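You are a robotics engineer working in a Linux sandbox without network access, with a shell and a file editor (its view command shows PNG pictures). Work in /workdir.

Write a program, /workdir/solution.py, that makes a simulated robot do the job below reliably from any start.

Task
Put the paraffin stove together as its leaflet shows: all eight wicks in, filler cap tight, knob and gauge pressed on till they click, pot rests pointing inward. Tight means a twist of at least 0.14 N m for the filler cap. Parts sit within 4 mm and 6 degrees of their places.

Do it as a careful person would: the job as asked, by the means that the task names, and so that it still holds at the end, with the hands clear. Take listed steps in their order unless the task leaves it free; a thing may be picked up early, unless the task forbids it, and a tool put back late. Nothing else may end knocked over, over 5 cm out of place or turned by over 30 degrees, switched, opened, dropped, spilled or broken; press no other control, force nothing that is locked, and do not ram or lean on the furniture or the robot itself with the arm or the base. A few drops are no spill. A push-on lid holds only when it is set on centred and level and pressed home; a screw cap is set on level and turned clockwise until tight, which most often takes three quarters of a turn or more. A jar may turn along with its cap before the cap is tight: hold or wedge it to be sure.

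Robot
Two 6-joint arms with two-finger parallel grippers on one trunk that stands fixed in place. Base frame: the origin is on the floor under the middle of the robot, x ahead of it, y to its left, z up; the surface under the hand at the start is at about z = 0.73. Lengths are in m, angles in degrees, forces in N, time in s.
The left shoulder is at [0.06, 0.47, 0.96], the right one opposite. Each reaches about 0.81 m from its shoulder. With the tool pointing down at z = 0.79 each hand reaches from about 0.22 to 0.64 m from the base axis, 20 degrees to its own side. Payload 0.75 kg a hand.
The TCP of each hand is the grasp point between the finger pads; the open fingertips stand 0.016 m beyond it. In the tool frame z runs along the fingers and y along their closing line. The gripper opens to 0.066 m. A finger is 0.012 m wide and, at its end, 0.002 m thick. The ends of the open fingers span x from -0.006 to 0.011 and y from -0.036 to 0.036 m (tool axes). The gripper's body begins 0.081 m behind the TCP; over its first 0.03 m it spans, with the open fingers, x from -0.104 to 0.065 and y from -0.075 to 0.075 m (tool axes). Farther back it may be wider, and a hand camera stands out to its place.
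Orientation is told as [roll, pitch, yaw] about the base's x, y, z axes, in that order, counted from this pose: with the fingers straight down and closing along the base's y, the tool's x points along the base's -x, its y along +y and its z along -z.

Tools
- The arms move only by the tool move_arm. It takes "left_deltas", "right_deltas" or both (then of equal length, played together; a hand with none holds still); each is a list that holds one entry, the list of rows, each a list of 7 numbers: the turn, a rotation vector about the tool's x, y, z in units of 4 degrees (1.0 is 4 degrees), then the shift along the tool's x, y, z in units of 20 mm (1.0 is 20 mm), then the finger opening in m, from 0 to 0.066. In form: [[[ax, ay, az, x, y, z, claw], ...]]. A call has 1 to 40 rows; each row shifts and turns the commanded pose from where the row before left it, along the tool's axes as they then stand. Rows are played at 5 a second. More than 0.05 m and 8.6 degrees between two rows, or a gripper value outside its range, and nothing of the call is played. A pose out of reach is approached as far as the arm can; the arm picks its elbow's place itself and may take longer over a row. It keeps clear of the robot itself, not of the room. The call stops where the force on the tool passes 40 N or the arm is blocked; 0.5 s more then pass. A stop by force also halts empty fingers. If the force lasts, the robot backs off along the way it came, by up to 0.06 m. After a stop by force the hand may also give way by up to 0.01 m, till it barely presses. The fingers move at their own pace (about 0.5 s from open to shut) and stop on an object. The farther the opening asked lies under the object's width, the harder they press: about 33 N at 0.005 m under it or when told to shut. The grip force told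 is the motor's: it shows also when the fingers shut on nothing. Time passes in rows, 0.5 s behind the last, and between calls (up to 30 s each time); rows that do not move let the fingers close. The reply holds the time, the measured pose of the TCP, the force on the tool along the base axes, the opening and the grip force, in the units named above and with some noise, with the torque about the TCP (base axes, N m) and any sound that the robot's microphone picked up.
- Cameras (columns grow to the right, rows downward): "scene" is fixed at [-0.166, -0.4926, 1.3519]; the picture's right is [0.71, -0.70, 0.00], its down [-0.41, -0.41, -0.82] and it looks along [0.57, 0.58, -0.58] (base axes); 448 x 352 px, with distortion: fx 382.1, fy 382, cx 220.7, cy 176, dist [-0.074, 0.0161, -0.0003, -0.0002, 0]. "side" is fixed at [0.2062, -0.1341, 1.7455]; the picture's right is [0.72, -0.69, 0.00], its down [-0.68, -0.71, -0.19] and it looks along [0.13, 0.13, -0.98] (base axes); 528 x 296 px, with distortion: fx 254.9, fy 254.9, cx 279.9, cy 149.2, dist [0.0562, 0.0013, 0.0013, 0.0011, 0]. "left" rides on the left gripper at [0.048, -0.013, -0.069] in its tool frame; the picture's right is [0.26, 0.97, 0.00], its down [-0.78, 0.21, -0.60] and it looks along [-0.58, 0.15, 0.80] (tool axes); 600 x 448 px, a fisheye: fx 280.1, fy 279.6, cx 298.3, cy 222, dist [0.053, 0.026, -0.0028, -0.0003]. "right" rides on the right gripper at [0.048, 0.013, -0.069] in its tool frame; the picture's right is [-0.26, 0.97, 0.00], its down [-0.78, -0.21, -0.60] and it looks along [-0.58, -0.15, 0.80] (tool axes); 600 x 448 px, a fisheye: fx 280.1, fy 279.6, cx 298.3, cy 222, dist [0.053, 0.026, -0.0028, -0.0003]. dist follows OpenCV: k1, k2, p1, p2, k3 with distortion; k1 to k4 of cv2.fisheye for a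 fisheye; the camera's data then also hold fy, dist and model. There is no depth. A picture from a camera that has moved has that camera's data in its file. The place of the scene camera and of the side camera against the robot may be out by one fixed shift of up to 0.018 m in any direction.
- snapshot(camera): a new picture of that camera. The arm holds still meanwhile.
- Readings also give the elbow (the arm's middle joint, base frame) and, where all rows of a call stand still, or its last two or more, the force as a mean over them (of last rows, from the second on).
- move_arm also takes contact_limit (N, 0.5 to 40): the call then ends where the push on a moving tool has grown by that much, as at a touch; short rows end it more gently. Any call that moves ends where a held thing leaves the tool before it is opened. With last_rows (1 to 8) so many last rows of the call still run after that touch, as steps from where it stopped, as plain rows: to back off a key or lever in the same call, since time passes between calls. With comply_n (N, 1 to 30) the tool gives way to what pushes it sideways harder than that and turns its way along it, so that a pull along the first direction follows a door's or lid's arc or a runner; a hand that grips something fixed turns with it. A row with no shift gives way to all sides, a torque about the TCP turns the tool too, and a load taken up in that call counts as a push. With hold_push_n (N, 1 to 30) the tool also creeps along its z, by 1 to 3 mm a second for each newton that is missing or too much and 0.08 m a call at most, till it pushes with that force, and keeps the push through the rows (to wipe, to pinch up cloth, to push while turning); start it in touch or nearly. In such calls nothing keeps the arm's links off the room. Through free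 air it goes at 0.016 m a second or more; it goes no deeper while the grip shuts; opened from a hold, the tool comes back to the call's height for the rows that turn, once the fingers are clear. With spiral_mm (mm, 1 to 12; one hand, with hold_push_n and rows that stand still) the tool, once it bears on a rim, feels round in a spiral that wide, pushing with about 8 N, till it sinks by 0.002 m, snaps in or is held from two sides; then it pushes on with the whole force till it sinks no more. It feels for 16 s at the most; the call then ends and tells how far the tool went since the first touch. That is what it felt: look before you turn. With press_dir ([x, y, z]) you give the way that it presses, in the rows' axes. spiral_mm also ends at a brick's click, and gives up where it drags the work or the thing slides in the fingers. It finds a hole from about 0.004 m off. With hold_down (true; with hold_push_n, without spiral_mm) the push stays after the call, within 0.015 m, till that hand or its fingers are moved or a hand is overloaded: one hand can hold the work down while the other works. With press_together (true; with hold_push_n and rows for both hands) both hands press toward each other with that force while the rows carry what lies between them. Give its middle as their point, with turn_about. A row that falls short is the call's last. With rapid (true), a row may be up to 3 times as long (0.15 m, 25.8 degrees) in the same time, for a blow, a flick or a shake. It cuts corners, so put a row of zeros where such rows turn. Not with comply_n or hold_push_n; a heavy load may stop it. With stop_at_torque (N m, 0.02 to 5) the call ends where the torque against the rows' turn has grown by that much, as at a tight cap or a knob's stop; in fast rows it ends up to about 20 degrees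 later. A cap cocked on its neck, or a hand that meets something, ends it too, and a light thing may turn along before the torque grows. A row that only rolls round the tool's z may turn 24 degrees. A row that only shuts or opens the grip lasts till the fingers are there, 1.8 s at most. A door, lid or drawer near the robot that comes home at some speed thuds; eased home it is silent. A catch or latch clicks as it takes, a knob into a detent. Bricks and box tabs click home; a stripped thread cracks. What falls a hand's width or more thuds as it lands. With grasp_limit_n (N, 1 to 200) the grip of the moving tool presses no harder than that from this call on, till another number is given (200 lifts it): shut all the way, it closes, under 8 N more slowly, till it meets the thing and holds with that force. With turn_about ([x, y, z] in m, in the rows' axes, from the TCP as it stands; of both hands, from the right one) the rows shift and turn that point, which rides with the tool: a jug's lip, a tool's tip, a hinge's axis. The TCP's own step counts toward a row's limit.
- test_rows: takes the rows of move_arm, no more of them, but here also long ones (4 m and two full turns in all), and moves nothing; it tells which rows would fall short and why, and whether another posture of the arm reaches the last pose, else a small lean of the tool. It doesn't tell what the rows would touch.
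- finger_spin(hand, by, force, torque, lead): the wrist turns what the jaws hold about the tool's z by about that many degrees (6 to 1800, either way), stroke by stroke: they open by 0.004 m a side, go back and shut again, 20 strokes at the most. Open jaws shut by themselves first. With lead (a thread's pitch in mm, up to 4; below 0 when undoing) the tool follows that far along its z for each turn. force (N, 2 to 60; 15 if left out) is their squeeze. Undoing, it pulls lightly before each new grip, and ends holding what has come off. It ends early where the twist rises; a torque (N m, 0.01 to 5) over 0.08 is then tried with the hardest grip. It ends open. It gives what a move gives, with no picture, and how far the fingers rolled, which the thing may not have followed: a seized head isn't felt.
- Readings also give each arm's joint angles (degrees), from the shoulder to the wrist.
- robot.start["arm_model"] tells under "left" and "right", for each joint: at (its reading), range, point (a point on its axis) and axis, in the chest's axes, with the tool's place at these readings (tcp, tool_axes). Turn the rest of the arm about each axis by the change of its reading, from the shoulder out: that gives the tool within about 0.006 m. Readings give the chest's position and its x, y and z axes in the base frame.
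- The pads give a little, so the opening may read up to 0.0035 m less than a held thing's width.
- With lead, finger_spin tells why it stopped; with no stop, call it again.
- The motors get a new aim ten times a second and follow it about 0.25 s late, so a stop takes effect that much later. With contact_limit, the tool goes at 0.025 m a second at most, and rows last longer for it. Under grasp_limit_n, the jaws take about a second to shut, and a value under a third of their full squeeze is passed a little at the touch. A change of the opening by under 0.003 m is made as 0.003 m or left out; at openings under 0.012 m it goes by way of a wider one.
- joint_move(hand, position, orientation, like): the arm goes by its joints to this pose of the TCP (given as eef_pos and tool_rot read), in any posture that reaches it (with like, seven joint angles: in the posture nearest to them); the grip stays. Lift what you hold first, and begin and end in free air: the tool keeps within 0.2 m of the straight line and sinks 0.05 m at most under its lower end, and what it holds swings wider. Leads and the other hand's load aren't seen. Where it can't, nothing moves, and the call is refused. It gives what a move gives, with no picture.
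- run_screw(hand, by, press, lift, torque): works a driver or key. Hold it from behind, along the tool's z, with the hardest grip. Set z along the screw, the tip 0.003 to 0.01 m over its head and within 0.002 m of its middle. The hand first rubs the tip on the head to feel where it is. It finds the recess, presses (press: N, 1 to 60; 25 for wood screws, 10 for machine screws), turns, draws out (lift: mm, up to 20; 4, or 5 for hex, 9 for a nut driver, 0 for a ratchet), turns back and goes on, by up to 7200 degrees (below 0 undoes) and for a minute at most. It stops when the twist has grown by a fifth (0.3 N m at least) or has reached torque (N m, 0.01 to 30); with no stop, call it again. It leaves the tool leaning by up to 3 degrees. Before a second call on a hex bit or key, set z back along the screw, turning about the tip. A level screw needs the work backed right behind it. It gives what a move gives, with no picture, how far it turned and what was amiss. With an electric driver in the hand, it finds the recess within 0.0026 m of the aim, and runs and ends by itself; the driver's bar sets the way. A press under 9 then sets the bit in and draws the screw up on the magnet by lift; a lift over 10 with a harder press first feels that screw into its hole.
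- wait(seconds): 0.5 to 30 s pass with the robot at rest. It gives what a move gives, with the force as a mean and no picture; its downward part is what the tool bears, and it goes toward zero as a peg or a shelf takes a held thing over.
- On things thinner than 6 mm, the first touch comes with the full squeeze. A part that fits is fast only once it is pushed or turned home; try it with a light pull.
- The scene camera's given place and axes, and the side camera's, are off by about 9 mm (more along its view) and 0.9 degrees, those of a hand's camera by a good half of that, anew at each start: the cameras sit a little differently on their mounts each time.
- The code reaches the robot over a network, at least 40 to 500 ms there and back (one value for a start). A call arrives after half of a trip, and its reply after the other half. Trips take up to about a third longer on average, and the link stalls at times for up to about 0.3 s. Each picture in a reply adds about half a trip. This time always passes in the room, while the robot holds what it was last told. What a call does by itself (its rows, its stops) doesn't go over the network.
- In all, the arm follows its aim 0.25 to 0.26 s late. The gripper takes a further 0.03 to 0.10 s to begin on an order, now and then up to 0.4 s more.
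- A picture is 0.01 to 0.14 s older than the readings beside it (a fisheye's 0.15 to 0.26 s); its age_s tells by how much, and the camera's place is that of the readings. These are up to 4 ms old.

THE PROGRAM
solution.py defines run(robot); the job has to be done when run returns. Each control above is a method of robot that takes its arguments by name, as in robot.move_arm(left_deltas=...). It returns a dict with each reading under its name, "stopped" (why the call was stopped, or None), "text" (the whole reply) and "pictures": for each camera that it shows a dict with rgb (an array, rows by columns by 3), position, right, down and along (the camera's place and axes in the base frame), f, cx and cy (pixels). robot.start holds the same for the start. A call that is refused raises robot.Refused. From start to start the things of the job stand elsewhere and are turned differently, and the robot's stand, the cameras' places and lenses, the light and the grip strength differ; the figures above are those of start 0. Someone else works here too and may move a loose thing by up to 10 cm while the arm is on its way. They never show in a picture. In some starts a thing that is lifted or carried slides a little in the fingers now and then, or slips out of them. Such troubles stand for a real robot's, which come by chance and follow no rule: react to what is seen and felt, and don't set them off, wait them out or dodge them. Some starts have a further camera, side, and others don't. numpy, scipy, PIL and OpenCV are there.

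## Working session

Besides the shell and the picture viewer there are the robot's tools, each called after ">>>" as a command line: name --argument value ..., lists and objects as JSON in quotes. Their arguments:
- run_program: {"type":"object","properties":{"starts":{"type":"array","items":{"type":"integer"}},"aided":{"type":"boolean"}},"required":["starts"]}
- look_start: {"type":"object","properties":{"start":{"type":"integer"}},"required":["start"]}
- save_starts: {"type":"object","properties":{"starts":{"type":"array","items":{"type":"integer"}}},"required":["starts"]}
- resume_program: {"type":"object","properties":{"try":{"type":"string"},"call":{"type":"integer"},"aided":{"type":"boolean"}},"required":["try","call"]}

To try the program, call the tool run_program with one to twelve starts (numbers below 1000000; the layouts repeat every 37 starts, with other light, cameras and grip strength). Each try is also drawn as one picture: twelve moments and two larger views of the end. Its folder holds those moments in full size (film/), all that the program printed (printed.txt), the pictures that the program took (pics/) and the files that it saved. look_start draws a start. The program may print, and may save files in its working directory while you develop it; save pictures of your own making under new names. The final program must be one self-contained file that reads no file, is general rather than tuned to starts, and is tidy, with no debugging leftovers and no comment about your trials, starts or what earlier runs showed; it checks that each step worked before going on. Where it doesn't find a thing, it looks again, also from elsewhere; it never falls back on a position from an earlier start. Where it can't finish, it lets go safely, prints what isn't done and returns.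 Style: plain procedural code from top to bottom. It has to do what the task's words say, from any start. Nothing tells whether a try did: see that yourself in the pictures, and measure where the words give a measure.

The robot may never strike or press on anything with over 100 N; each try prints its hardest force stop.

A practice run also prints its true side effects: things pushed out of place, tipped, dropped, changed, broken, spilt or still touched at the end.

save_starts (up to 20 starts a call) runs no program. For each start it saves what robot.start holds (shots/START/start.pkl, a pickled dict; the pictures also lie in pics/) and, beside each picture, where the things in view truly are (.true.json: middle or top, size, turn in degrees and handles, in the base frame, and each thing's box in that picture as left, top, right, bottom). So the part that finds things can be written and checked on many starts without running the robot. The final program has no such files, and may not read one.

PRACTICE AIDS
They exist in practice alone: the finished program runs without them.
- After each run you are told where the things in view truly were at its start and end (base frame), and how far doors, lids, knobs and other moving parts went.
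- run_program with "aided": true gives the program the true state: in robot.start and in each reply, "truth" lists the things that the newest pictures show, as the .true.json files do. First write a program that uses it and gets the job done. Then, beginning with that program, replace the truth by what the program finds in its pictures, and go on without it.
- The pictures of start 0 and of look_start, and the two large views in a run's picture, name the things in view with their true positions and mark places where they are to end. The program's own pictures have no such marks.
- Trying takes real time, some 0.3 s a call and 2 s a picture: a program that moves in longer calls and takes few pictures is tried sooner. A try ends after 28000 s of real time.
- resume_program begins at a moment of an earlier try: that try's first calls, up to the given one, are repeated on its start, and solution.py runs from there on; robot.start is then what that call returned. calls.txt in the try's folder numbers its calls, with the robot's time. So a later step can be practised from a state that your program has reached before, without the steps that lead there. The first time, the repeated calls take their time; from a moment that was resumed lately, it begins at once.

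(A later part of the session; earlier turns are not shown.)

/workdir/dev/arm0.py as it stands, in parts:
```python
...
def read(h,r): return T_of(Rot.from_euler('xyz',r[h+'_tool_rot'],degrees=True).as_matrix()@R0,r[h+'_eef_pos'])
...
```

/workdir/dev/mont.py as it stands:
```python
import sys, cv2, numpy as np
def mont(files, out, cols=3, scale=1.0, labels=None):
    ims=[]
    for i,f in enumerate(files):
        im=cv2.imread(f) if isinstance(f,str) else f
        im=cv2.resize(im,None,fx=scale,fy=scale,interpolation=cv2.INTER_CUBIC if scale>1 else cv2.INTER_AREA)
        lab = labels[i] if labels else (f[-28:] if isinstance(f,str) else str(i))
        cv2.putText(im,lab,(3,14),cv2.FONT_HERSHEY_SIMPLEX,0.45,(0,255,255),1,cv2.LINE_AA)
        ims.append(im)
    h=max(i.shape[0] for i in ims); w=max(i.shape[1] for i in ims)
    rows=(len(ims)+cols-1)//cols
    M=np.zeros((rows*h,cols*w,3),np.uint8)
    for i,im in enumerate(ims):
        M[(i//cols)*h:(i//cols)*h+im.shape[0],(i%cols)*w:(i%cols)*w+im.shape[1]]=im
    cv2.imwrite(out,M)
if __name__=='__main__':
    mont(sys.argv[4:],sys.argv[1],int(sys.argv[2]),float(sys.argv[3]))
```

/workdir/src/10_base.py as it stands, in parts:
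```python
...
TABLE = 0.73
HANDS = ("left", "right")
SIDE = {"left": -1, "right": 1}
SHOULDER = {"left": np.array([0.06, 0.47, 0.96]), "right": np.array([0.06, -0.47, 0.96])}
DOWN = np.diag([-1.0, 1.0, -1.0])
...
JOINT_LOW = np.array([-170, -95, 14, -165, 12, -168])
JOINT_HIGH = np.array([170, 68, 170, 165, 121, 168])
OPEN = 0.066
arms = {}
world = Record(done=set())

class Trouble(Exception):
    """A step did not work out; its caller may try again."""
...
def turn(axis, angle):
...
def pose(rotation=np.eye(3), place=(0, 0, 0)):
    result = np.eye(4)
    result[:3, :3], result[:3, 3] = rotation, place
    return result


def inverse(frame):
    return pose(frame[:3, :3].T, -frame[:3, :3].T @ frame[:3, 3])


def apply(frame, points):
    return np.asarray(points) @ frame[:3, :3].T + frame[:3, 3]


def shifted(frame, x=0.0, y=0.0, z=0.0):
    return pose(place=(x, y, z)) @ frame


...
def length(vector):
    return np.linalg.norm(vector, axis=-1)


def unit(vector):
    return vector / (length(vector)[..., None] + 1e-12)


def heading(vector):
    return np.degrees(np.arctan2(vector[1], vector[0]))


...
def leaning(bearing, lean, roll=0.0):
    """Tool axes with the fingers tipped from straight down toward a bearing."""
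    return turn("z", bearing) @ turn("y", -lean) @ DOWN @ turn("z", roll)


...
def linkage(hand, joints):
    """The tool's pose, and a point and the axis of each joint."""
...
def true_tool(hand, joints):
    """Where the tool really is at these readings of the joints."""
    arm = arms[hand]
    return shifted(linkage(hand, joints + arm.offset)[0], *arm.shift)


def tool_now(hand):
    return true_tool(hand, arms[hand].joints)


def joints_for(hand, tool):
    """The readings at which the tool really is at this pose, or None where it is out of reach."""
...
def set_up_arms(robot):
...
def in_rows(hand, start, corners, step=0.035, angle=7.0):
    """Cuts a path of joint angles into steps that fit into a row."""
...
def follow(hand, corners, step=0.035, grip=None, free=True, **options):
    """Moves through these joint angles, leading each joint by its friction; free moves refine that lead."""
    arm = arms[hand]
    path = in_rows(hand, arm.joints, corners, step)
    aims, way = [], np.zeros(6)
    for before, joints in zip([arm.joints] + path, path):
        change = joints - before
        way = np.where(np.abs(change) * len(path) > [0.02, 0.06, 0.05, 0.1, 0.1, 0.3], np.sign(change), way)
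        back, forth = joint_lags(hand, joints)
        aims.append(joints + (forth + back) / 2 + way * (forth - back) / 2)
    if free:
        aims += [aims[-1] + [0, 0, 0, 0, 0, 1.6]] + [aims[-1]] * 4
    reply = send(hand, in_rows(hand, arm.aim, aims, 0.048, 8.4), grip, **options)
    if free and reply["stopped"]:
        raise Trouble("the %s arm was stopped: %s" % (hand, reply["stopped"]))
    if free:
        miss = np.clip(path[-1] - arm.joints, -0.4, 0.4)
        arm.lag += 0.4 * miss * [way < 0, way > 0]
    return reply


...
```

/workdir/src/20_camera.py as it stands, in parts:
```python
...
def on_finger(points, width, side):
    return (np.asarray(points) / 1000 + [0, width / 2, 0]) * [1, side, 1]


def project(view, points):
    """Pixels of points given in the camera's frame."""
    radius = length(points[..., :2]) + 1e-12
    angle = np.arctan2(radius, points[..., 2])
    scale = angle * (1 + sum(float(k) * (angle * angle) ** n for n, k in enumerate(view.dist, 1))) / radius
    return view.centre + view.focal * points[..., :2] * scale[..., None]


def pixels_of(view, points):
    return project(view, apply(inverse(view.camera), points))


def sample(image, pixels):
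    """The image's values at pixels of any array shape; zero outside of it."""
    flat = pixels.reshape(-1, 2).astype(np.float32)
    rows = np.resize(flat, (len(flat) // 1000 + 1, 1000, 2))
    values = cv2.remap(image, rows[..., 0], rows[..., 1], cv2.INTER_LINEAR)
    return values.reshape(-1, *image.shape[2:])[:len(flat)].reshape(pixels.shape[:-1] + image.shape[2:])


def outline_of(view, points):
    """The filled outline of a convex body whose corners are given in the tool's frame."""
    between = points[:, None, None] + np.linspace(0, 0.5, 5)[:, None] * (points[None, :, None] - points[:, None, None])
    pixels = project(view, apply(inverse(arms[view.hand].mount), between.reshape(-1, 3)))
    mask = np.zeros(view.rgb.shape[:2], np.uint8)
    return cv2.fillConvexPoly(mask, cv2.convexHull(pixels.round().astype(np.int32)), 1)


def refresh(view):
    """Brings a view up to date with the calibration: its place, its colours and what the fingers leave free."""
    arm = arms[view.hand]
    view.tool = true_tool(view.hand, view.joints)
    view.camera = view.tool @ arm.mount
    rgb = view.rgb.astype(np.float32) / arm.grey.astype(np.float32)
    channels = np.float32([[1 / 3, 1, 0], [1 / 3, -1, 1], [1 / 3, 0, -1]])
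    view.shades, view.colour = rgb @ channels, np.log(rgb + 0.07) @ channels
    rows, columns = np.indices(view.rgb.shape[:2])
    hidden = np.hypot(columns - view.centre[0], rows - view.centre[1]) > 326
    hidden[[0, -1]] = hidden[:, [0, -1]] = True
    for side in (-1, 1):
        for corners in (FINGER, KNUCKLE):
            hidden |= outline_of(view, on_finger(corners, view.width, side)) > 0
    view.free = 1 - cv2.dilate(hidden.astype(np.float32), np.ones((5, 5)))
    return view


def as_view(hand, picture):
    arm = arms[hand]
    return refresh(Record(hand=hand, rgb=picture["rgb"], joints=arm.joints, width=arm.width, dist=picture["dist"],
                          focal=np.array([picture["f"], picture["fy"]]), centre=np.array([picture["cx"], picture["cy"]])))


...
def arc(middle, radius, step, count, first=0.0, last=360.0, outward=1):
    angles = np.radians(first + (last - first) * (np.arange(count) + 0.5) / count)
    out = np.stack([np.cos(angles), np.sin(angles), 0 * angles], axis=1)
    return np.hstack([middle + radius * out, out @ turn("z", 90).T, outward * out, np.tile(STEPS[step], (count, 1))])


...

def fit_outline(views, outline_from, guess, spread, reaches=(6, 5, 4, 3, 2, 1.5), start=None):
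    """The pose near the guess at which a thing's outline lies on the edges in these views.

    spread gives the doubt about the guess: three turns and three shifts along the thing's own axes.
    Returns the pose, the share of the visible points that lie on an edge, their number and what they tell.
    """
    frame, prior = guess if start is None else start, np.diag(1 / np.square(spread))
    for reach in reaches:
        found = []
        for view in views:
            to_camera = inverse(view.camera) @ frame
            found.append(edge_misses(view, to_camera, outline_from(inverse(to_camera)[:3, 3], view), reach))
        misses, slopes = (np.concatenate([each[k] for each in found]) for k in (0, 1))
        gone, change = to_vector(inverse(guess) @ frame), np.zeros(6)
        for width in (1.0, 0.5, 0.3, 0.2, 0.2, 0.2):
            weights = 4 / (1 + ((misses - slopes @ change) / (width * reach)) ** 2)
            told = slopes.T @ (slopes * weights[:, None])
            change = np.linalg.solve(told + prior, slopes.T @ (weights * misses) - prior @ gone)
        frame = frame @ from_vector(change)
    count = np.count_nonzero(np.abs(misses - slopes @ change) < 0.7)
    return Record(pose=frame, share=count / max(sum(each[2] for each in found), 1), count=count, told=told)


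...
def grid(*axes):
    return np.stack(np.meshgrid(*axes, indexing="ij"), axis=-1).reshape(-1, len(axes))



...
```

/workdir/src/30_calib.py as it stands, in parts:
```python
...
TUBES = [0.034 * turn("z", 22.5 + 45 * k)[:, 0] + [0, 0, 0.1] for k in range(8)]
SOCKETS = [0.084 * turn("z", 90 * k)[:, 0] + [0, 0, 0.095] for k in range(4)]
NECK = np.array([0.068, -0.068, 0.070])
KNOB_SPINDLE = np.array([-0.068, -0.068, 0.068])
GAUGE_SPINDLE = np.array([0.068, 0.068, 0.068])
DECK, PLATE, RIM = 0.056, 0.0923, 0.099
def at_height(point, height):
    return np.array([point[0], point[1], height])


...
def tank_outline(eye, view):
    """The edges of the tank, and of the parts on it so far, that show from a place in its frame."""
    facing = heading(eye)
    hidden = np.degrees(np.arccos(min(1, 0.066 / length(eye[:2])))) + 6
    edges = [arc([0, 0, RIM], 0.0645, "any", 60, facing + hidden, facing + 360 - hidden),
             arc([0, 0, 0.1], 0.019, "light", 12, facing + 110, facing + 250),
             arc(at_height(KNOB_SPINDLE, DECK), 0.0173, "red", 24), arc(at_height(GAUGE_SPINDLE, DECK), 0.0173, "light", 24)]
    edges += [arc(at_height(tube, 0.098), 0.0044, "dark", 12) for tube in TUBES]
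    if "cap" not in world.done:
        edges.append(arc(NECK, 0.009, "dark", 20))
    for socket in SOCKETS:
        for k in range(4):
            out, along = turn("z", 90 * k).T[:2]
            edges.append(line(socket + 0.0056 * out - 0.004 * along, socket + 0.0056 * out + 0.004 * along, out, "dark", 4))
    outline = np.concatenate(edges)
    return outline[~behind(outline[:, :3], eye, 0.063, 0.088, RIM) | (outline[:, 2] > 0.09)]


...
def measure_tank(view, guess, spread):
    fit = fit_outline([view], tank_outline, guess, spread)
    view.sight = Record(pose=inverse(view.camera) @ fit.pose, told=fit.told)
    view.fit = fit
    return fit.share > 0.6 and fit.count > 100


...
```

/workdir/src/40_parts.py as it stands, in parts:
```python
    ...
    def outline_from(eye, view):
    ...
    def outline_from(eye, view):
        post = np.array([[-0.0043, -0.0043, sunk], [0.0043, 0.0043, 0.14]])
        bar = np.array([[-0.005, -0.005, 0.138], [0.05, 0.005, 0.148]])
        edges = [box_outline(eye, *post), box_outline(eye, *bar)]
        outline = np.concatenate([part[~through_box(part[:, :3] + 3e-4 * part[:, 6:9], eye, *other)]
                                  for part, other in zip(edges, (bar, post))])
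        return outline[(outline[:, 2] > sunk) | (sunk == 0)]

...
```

View /workdir/v/a.png

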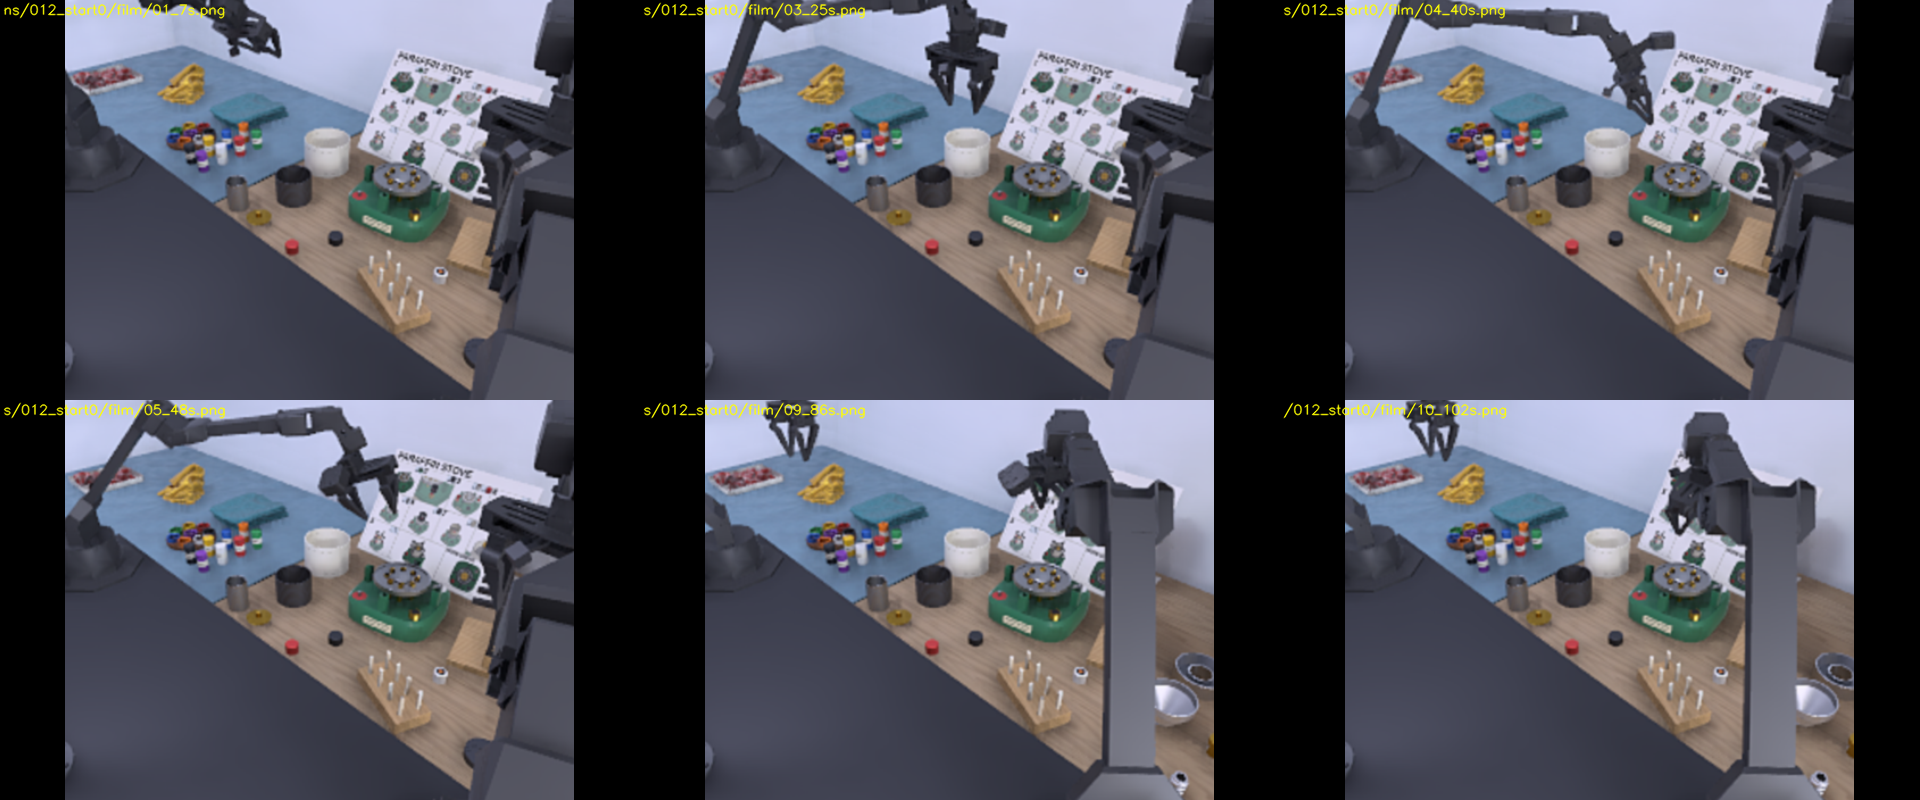

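```bash
cd /workdir && python - <<'EOF'
s=open('src/20_camera.py').read()
s=s.replace('''def fit_outline(views, outline_from, guess, spread, reaches=(6, 5, 4, 3, 2, 1.5), start=None):
    """The pose near the guess at which a thing's outline lies on the edges in these views.

    spread gives the doubt about the guess: three turns and three shifts along the thing's own axes.
    Returns the pose, the share of the visible points that lie on an edge, their number and what they tell.
    """
    frame, prior = guess if start is None else start, np.diag(1 / np.square(spread))
''','''def fit_outline(views, outline_from, guess, spread, reaches=(6, 5, 4, 3, 2, 1.5), start=None, pivot=(0, 0, 0)):
    """The pose near the guess at which a thing's outline lies on the edges in these views.

    spread gives the doubt about the guess: three turns about the pivot and three shifts, along the thing's own axes.
    Returns the pose, the share of the visible points that lie on an edge, their number and what they tell.
    """
    lever = np.eye(6)
    lever[3:, :3] = np.radians(np.cross(np.eye(3), pivot)).T
    frame, prior = guess if start is None else start, lever.T @ np.diag(1 / np.square(spread)) @ lever
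''')
s=s.replace('''def outline_of(view, points):
    """The filled outline of a convex body whose corners are given in the tool's frame."""
    between = points[:, None, None] + np.linspace(0, 0.5, 5)[:, None] * (points[None, :, None] - points[:, None, None])
    pixels = project(view, apply(inverse(arms[view.hand].mount), between.reshape(-1, 3)))
''','''def filled(view, corners):
    """Which pixels a convex body with these corners covers."""
    between = corners[:, None, None] + np.linspace(0, 0.5, 5)[:, None] * (corners[None, :, None] - corners[:, None, None])
    pixels = pixels_of(view, between.reshape(-1, 3))
''').replace("hidden |= outline_of(view, on_finger(corners, view.width, side)) > 0","hidden |= filled(view, apply(view.tool, on_finger(corners, view.width, side))) > 0")
s=s.replace('''def as_view(hand, picture):''','''def without(view, bodies):
    """A copy of a view in which these convex bodies count as hiding what lies behind them."""
    hidden = sum((filled(view, corners) for corners in bodies), np.zeros(view.free.shape, np.uint8))
    return Record(**{**vars(view), "free": view.free * (cv2.dilate(hidden, np.ones((7, 7))) == 0)})


def as_view(hand, picture):''')
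open('src/20_camera.py','w').write(s)
s=open('src/30_calib.py').read()
s=s.replace("    view.fit = fit\n","    view.fit = fit  #dev\n")
s=s.replace('''    edges += [arc(at_height(tube, 0.098), 0.0044, "dark", 12) for tube in TUBES]
    if "cap" not in world.done:
        edges.append(arc(NECK, 0.009, "dark", 20))
''','''    edges += [arc(at_height(tube, 0.098), 0.0044, "dark", 12) for tube in TUBES] + [arc(NECK, 0.009, "dark", 20)]
''').replace("The edges of the tank, and of the parts on it so far, that show","The edges of the tank that show")
open('src/30_calib.py','w').write(s)
s=open('src/10_base.py').read()
s=s.replace("world = Record(done=set())","world = Record(parts=[], racks=[], tank=None, back=1.0)")
s=s.replace('''    if free:
        aims += [aims[-1] + [0, 0, 0, 0, 0, 1.6]] + [aims[-1]] * 4
''','''    aims += [aims[-1] + [0, 0, 0, 0, 0, 1.6]] * free + [aims[-1]] * 3
''')
open('src/10_base.py','w').write(s)
EOF
cat > src/50_motion.py <<'EOF'


# ---------------------------------------------------------------- keeping clear
# A solid is an upright block with rounded corners, or a ring; a hand and its load are sets of spheres.

FINGER_SECTIONS = np.array([[-81, -26, 26, 8, 30], [-48, -24, 28, 6, 26], [-25, -16, 17, 4, 20], [0, -7, 11.7, 1.5, 9],
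                            [15.8, -1.6, 8.9, 0, 2.7]])
FINGER_POINTS = np.array([[x, out, z] for z in (15.8, 12, 8, 4, 0, -5, -10, -15, -20, -26, -33, -40, -48, -57, -66)
                          for section in [[np.interp(z, FINGER_SECTIONS[:, 0], column) for column in FINGER_SECTIONS.T[1:]]]
                          for x in np.linspace(*section[:2], 4) for out in section[2:]])
BODY = np.array([[0, y, -98, 26] for y in (-52, -26, 0, 26, 52)] + [[-45, 0, -112, 32], [-76, -8, -112, 30], [-76, 8, -112, 30]]
                + [[44, 0, -100, 22]] + [[0, 0, z, 42] for z in (-140, -170, -200)]) / 1000


def solid(frame, low, high, radius=0.0, half=(0, 0), middle=(0, 0, 0), wall=1.0):
    x, y, z = apply(frame, middle)
    return [x, y, np.radians(heading(frame[:, 0])), *half, radius, wall, z + low, z + high]


def tank_solids(tank):
    return ([solid(tank, 0, DECK, 0.045, (0.057, 0.057)), solid(tank, 0, PLATE, 0.0646),
             solid(tank, 0, RIM, 0.0646, wall=0.004), solid(tank, 0, 0.1, 0.0405), solid(tank, -0.02, 0, 0.0115, middle=NECK)]
            + [solid(tank, -0.04, 0, 0, (0.0085, 0.0085), socket) for socket in SOCKETS]
            + [solid(tank, -0.02, 0, 0.004, middle=spindle) for spindle in (KNOB_SPINDLE, GAUGE_SPINDLE)])


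def part_solids(kind, frame):
    if kind == "pot rest":
        return ([solid(frame, -0.023, 0.023, 0, (0.0055, 0.0045), (0, 0, z)) for z in (0.023, 0.069, 0.115)]
                + [solid(frame, -0.006, 0.006, 0, (0.0275, 0.005), (0.0225, 0, 0.143))])
    shape = SHAPES[kind]
    if kind == "flame spreader":
        return [solid(frame, 0, shape.height, shape.radius), solid(frame, 0, 0.026, 0.0065)]
    return [solid(frame, 0, shape.height, shape.radius, wall=0.0025 if shape.hollow else 1.0)]


def solids(*left_out, tank=None):
    """All that is known to stand on the table, but for these parts."""
    rows = [solid(pose(place=(world.back + 0.5, 0, TABLE)), 0, 0.3, 0, (0.5, 2))] + world.racks
    rows += tank_solids(world.tank if tank is None else tank)
    for part in world.parts:
        if not part.held and not any(part is other for other in left_out):
            rows += part_solids(part.kind, part.pose)
    return np.array(rows)


def gaps(spheres, rows):
    """How far each sphere is from each solid."""
    x, y, yaw, half_x, half_y, radius, wall, low, high = np.asarray(rows).T
    local = (spheres[..., :1] - x + 1j * (spheres[..., 1:2] - y)) * np.exp(-1j * yaw)
    across, along = np.abs(local.real) - half_x, np.abs(local.imag) - half_y
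    flat = np.hypot(np.maximum(across, 0), np.maximum(along, 0)) + np.minimum(np.maximum(across, along), 0) - radius
    flat, up = np.maximum(flat, -flat - wall), np.maximum(low - spheres[..., 2:3], spheres[..., 2:3] - high)
    return np.hypot(np.maximum(flat, 0), np.maximum(up, 0)) + np.minimum(np.maximum(flat, up), 0) - spheres[..., 3:]


def with_radius(points, radius=0.0):
    return np.c_[points, np.full(len(points), radius)]


def corners_of(kind):
    """Points on a part's skin, in its own frame."""
    if kind == "pot rest":
        return np.concatenate([grid([-0.005, 0.005], [-0.005, 0.005], np.linspace(0, 0.148, 12)),
                               grid(np.linspace(0.01, 0.05, 4), [-0.005, 0.005], [0.138, 0.148])])
    shape = SHAPES[kind]
    return np.concatenate([arc([0, 0, z], shape.radius, "any", int(6 + 400 * shape.radius))[:, :3]
                           for z in np.linspace(0, shape.height, 2 + int(shape.height / 0.025))])


def hand_spheres(hand, tool, opening, elbow=None):
    fingers = np.concatenate([on_finger(FINGER_POINTS, opening, side) for side in (-1, 1)])
    spheres = np.concatenate([with_radius(fingers), BODY, [[0.05, 0.013 * SIDE[hand], -0.078, 0.024]]])
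    spheres[:, :3] = apply(tool, spheres[:, :3])
    if elbow is not None:
        spheres = np.concatenate([spheres, with_radius(np.linspace(spheres[-2, :3], elbow, 7), 0.042)])
    return spheres


def clearance(hand, joints, opening, rows, loaded=False):
    """The least gap between an arm at these joint angles, with or without its load, and the solids or the table."""
    arm = arms[hand]
    tool, points, _ = linkage(hand, joints + arm.offset)
    tool = shifted(tool, *arm.shift)
    spheres = hand_spheres(hand, tool, opening, points[2])
    if loaded and arm.load:
        spheres = np.concatenate([spheres, with_radius(apply(tool @ arm.held, corners_of(arm.load.kind)))])
    lowest = (spheres[:, 2] - spheres[:, 3]).min()
    rows = rows[rows[:, 8] > lowest - 0.04]
    return min(gaps(spheres, rows).min(initial=0.04), lowest - TABLE)


# ---------------------------------------------------------------- moving

def between(start, end, share):
    change = Rotation.from_matrix(start[:3, :3].T @ end[:3, :3]).as_rotvec()
    return pose(start[:3, :3] @ Rotation.from_rotvec(change * share).as_matrix(), start[:3, 3] + share * (end[:3, 3] - start[:3, 3]))


def backed(tool, distance):
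    return tool @ pose(place=(0, 0, -distance))


def straight_path(hand, corners):
    """Joint angles along straight lines from where the tool is through these poses."""
    path, start = [], tool_now(hand)
    for end in corners:
        count = 1 + int(length(end[:3, 3] - start[:3, 3]) / 0.02)
        path += [joints_for(hand, between(start, end, k / count)) for k in range(1, count + 1)]
        start = end
    if any(joints is None for joints in path):
        raise Trouble("the %s arm does not reach along its way" % hand)
    return path


def slide(hand, *corners, step=0.012, **options):
    return follow(hand, straight_path(hand, corners), step, **options)


def detour(hand, joints, rise, back):
    """Joint angles with the tool higher and nearer to the robot, drawn in toward the shoulder as far as need be."""
    tool = shifted(true_tool(hand, joints), x=-back, z=rise)
    inward = unit((SHOULDER[hand] - backed(tool, 0.2)[:3, 3]) * [1, 1, 0])
    for distance in np.arange(0, 0.2, 0.015):
        found = joints_for(hand, shifted(tool, *inward * distance))
        if found is not None and found[2] > min(joints[2], 30) - 2 and abs(found[5] - joints[5]) < 90:
            return found
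    return joints


def route(hand, goal, opening):
    """The way to these joint angles with the least detour that keeps clear of everything."""
    start, rows = arms[hand].joints, solids()
    at_ends = [clearance(hand, joints, opening, rows, True) for joints in (start, goal)]
    ends = np.array([true_tool(hand, joints)[:3, 3] for joints in (start, goal)])
    best = (-1.0, None)
    for level, back in sorted(grid([0, 0.03, 0.06, 0.1, 0.15, 0.2], [0, 0.07, 0.14, 0.22]).tolist(), key=sum):
        heights = np.minimum(ends[:, 2].max() - ends[:, 2], 0.08) * (level > 0) + np.minimum(level, 1.12 - ends[:, 2])
        corners = [detour(hand, joints, max(rise, 0), min(back, max(end[0] - 0.2, 0)))
                   for joints, rise, end in zip((start, goal), heights, ends)] + [goal]
        spare = 1.0
        for joints in in_rows(hand, start, corners, 0.015):
            away = length(true_tool(hand, joints)[:3, 3] - ends)
            wanted = min(0.025, *(np.minimum(at_ends, 0.01) - 0.002 + 0.2 * away))
            spare = min(spare, clearance(hand, joints, opening, rows, True) - wanted)
            if spare < best[0]:
                break
        if spare >= 0:
            return corners
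        best = max(best, (spare, corners), key=lambda each: each[0])
    if best[0] < -0.012:
        raise Trouble("there is no clear way for the %s arm" % hand)
    return best[1]


def home(hand):
    return pose(DOWN, [0.24, -SIDE[hand] * 0.40, 1.08])


def go_home(hand):
    if length(tool_now(hand)[:3, 3] - home(hand)[:3, 3]) > 0.05:
        follow(hand, route(hand, joints_for(hand, home(hand)), arms[hand].width))


def travel(hand, tool, grip=None, last=0.0):
    """Takes the other arm out of the way and moves the tool to a pose; the last stretch is straight down."""
    go_home(HANDS[hand == "left"])
    goal, above = joints_for(hand, tool), joints_for(hand, shifted(tool, z=last))
    if goal is None:
        raise Trouble("the %s arm does not reach its goal" % hand)
    opening = max(arms[hand].width, grip or 0)
    follow(hand, route(hand, goal if above is None else above, opening) + [goal], 0.03 if arms[hand].load else 0.035, grip)


def settle(hand, tool, points, tolerance, tries=6):
    """Moves straight to a pose until these points of the tool's frame are right, seen from above."""
    for attempt in range(tries):
        misses = apply(tool_now(hand), points) - apply(tool, points)
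        LOG("   settle", attempt, misses[0] * 1000)  #dev
        if length(misses * [1, 1, 0.5]).max() < tolerance * (1 + 0.15 * attempt):
            return
        slide(hand, tool, step=0.008)
EOF
cat > src/60_plan.py <<'EOF'


# ---------------------------------------------------------------- choosing how to hold a part
# A station is a place where a part can stand: its pose there, how deep it sits in its hole, and how high it must rise.

PINCH = np.array([0.0036, 0, 0.012])
GRASPS = {"cap": (0.009, 0.0326), "gauge": (0.011, 0.026), "knob": (0.011, 0.028), "wick": (0.052, 0.008),
          "inner sleeve": (0.058, 0.051), "outer sleeve": (0.058, 0.0025), "heat shield": (0.076, 0.0025),
          "flame spreader": (0.0195, 0.013)}


def hold_at(point, bearing, lean, width, cost=0.0):
    """A way to hold something: the tool's pose in that thing's frame."""
    axes = leaning(bearing, lean)
    return Record(tool=pose(axes, point - axes @ PINCH), point=np.array(point), width=width,
                  opening=min(width + 0.012, OPEN), cost=cost + (abs(lean) / 25) ** 1.5 - min(lean, 0) / 20)


def holds(kind):
    if kind == "pot rest":
        return ([hold_at([0.002, 0, 0.134], bearing, lean, 0.01) for bearing in (0, 180) for lean in range(-30, 61, 10)]
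                + [hold_at([0, 0, 0.113], bearing, lean, 0.009) for bearing in (90, -90) for lean in (45, 52, 60, 68)])
    height, width = GRASPS[kind]
    walls = [side * (SHAPES[kind].radius - width / 2) for side in (-1, 1)] if width < 0.005 else [0]
    return [hold_at([0, wall, height], 0, lean, width) for wall in walls for lean in range(-20, 51, 10)]


def strain(joints):
    """What it costs to work with the arm stretched or a joint near its stop; infinite where it can't."""
    if joints is None or joints[2] < 24:
        return np.inf
    near_stop = np.maximum(10 - np.minimum(joints - JOINT_LOW, JOINT_HIGH - joints), 0).sum()
    return (max(45 - joints[2], 0) / 12) ** 2 + near_stop / 8 + (joints[5] / 130) ** 4 + (max(35 - joints[4], 0) / 10) ** 2


def best_stance(hand, kind, hold, station, rows):
    """The cheapest turn of a part at a station for a hold: its cost and the part's pose."""
    options = []
    for spin in [0] if kind == "pot rest" else range(0, 360, 15):
        frame = station.pose @ pose(turn("z", spin))
        tool = frame @ hold.tool
        joints = joints_for(hand, tool)
        if strain(joints) < np.inf:
            path = [joints] + [joints_for(hand, other) for other in
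                               (backed(tool, 0.018), backed(tool, 0.045), shifted(tool, z=station.rise + 0.015))]
            if max(map(strain, path)) < np.inf and np.ptp([joints[5] for joints in path]) < 90:
                options.append((max(strain(path[0]), 0.6 * strain(path[3])), frame, path))
    best = (np.inf, None)
    rows = rows[length(rows[:, :2] - station.pose[:2, 3]) < 0.3 + rows[:, 3]]
    own = np.concatenate([rows, part_solids(kind, station.pose)])
    for cost, frame, path in sorted(options, key=lambda each: each[0]):
        if cost >= best[0] - 0.1:
            break
        for joints, others in zip(path, (own, own, own, rows)):
            gap = clearance(hand, joints, hold.opening, others)
            cost += np.inf if gap < 0.0015 else 0.3 * max(0.004 - gap, 0) / 0.001
            if cost >= best[0]:
                break
        else:
            best = cost, frame
    return best


def plan_hop(part, start, end, hands=HANDS):
    """The cheapest hand and hold to take a part from one station to another."""
    rows, best = solids(part), Record(cost=np.inf)
    for hold in sorted(holds(part.kind), key=lambda hold: hold.cost):
        for hand in hands:
            if hold.cost < best.cost:
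                first, frame = best_stance(hand, part.kind, hold, start, rows)
                if hold.cost + first < best.cost:
                    cost = hold.cost + first + best_stance(hand, part.kind, hold, end, rows)[0]
                    if cost < best.cost:
                        best = Record(cost=cost, hand=hand, hold=hold, start=start, end=end)
    return best
EOF
cat > dev/env.py <<'EOF'
import glob,pickle,sys,time
sys.path.insert(0,'/workdir/dev')
def LOG(*a): pass
def SHOW(*a,**k): pass
for _f in sorted(glob.glob('/workdir/src/*.py')): exec(compile(open(_f).read(),_f,'exec'))
from mont import mont
np.set_printoptions(precision=2,suppress=True,linewidth=200)
def load(s):
    set_up_arms(Record(start=pickle.load(open(f'/workdir/shots/{s}/start.pkl','rb'))))
    tr,L=pickle.load(open(sorted(glob.glob(f'/workdir/runs/*_start{s}/survey.pkl'))[-1],'rb'))
    return tr,[refresh(v) for v in L]
def draw(view,frame,outline_from,scale=2,crop=None,col=(0,0,255),im=None):
    if im is None: im=cv2.resize(np.ascontiguousarray(view.rgb[...,::-1]),None,fx=scale,fy=scale,interpolation=cv2.INTER_CUBIC)
    U=pixels_of(view,apply(frame,outline_from(apply(inverse(frame),view.camera[:3,3]),view)[:,:3])); F=sample(view.free,U)>0.5
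    for u,f in zip(U,F): cv2.circle(im,tuple(((u+0.5)*scale-0.5).round().astype(int).tolist()),1,col if f else (120,120,120),-1)
    if crop:
        c=((U.min(0)+U.max(0))/2*scale).astype(int); x0=np.clip(c[0]-crop//2,0,im.shape[1]-crop); y0=np.clip(c[1]-crop//2,0,im.shape[0]-crop); im=im[y0:y0+crop,x0:x0+crop].copy()
    return im
EOF
python -c "exec(open('dev/env.py').read())"
```

```text
(no output)
```

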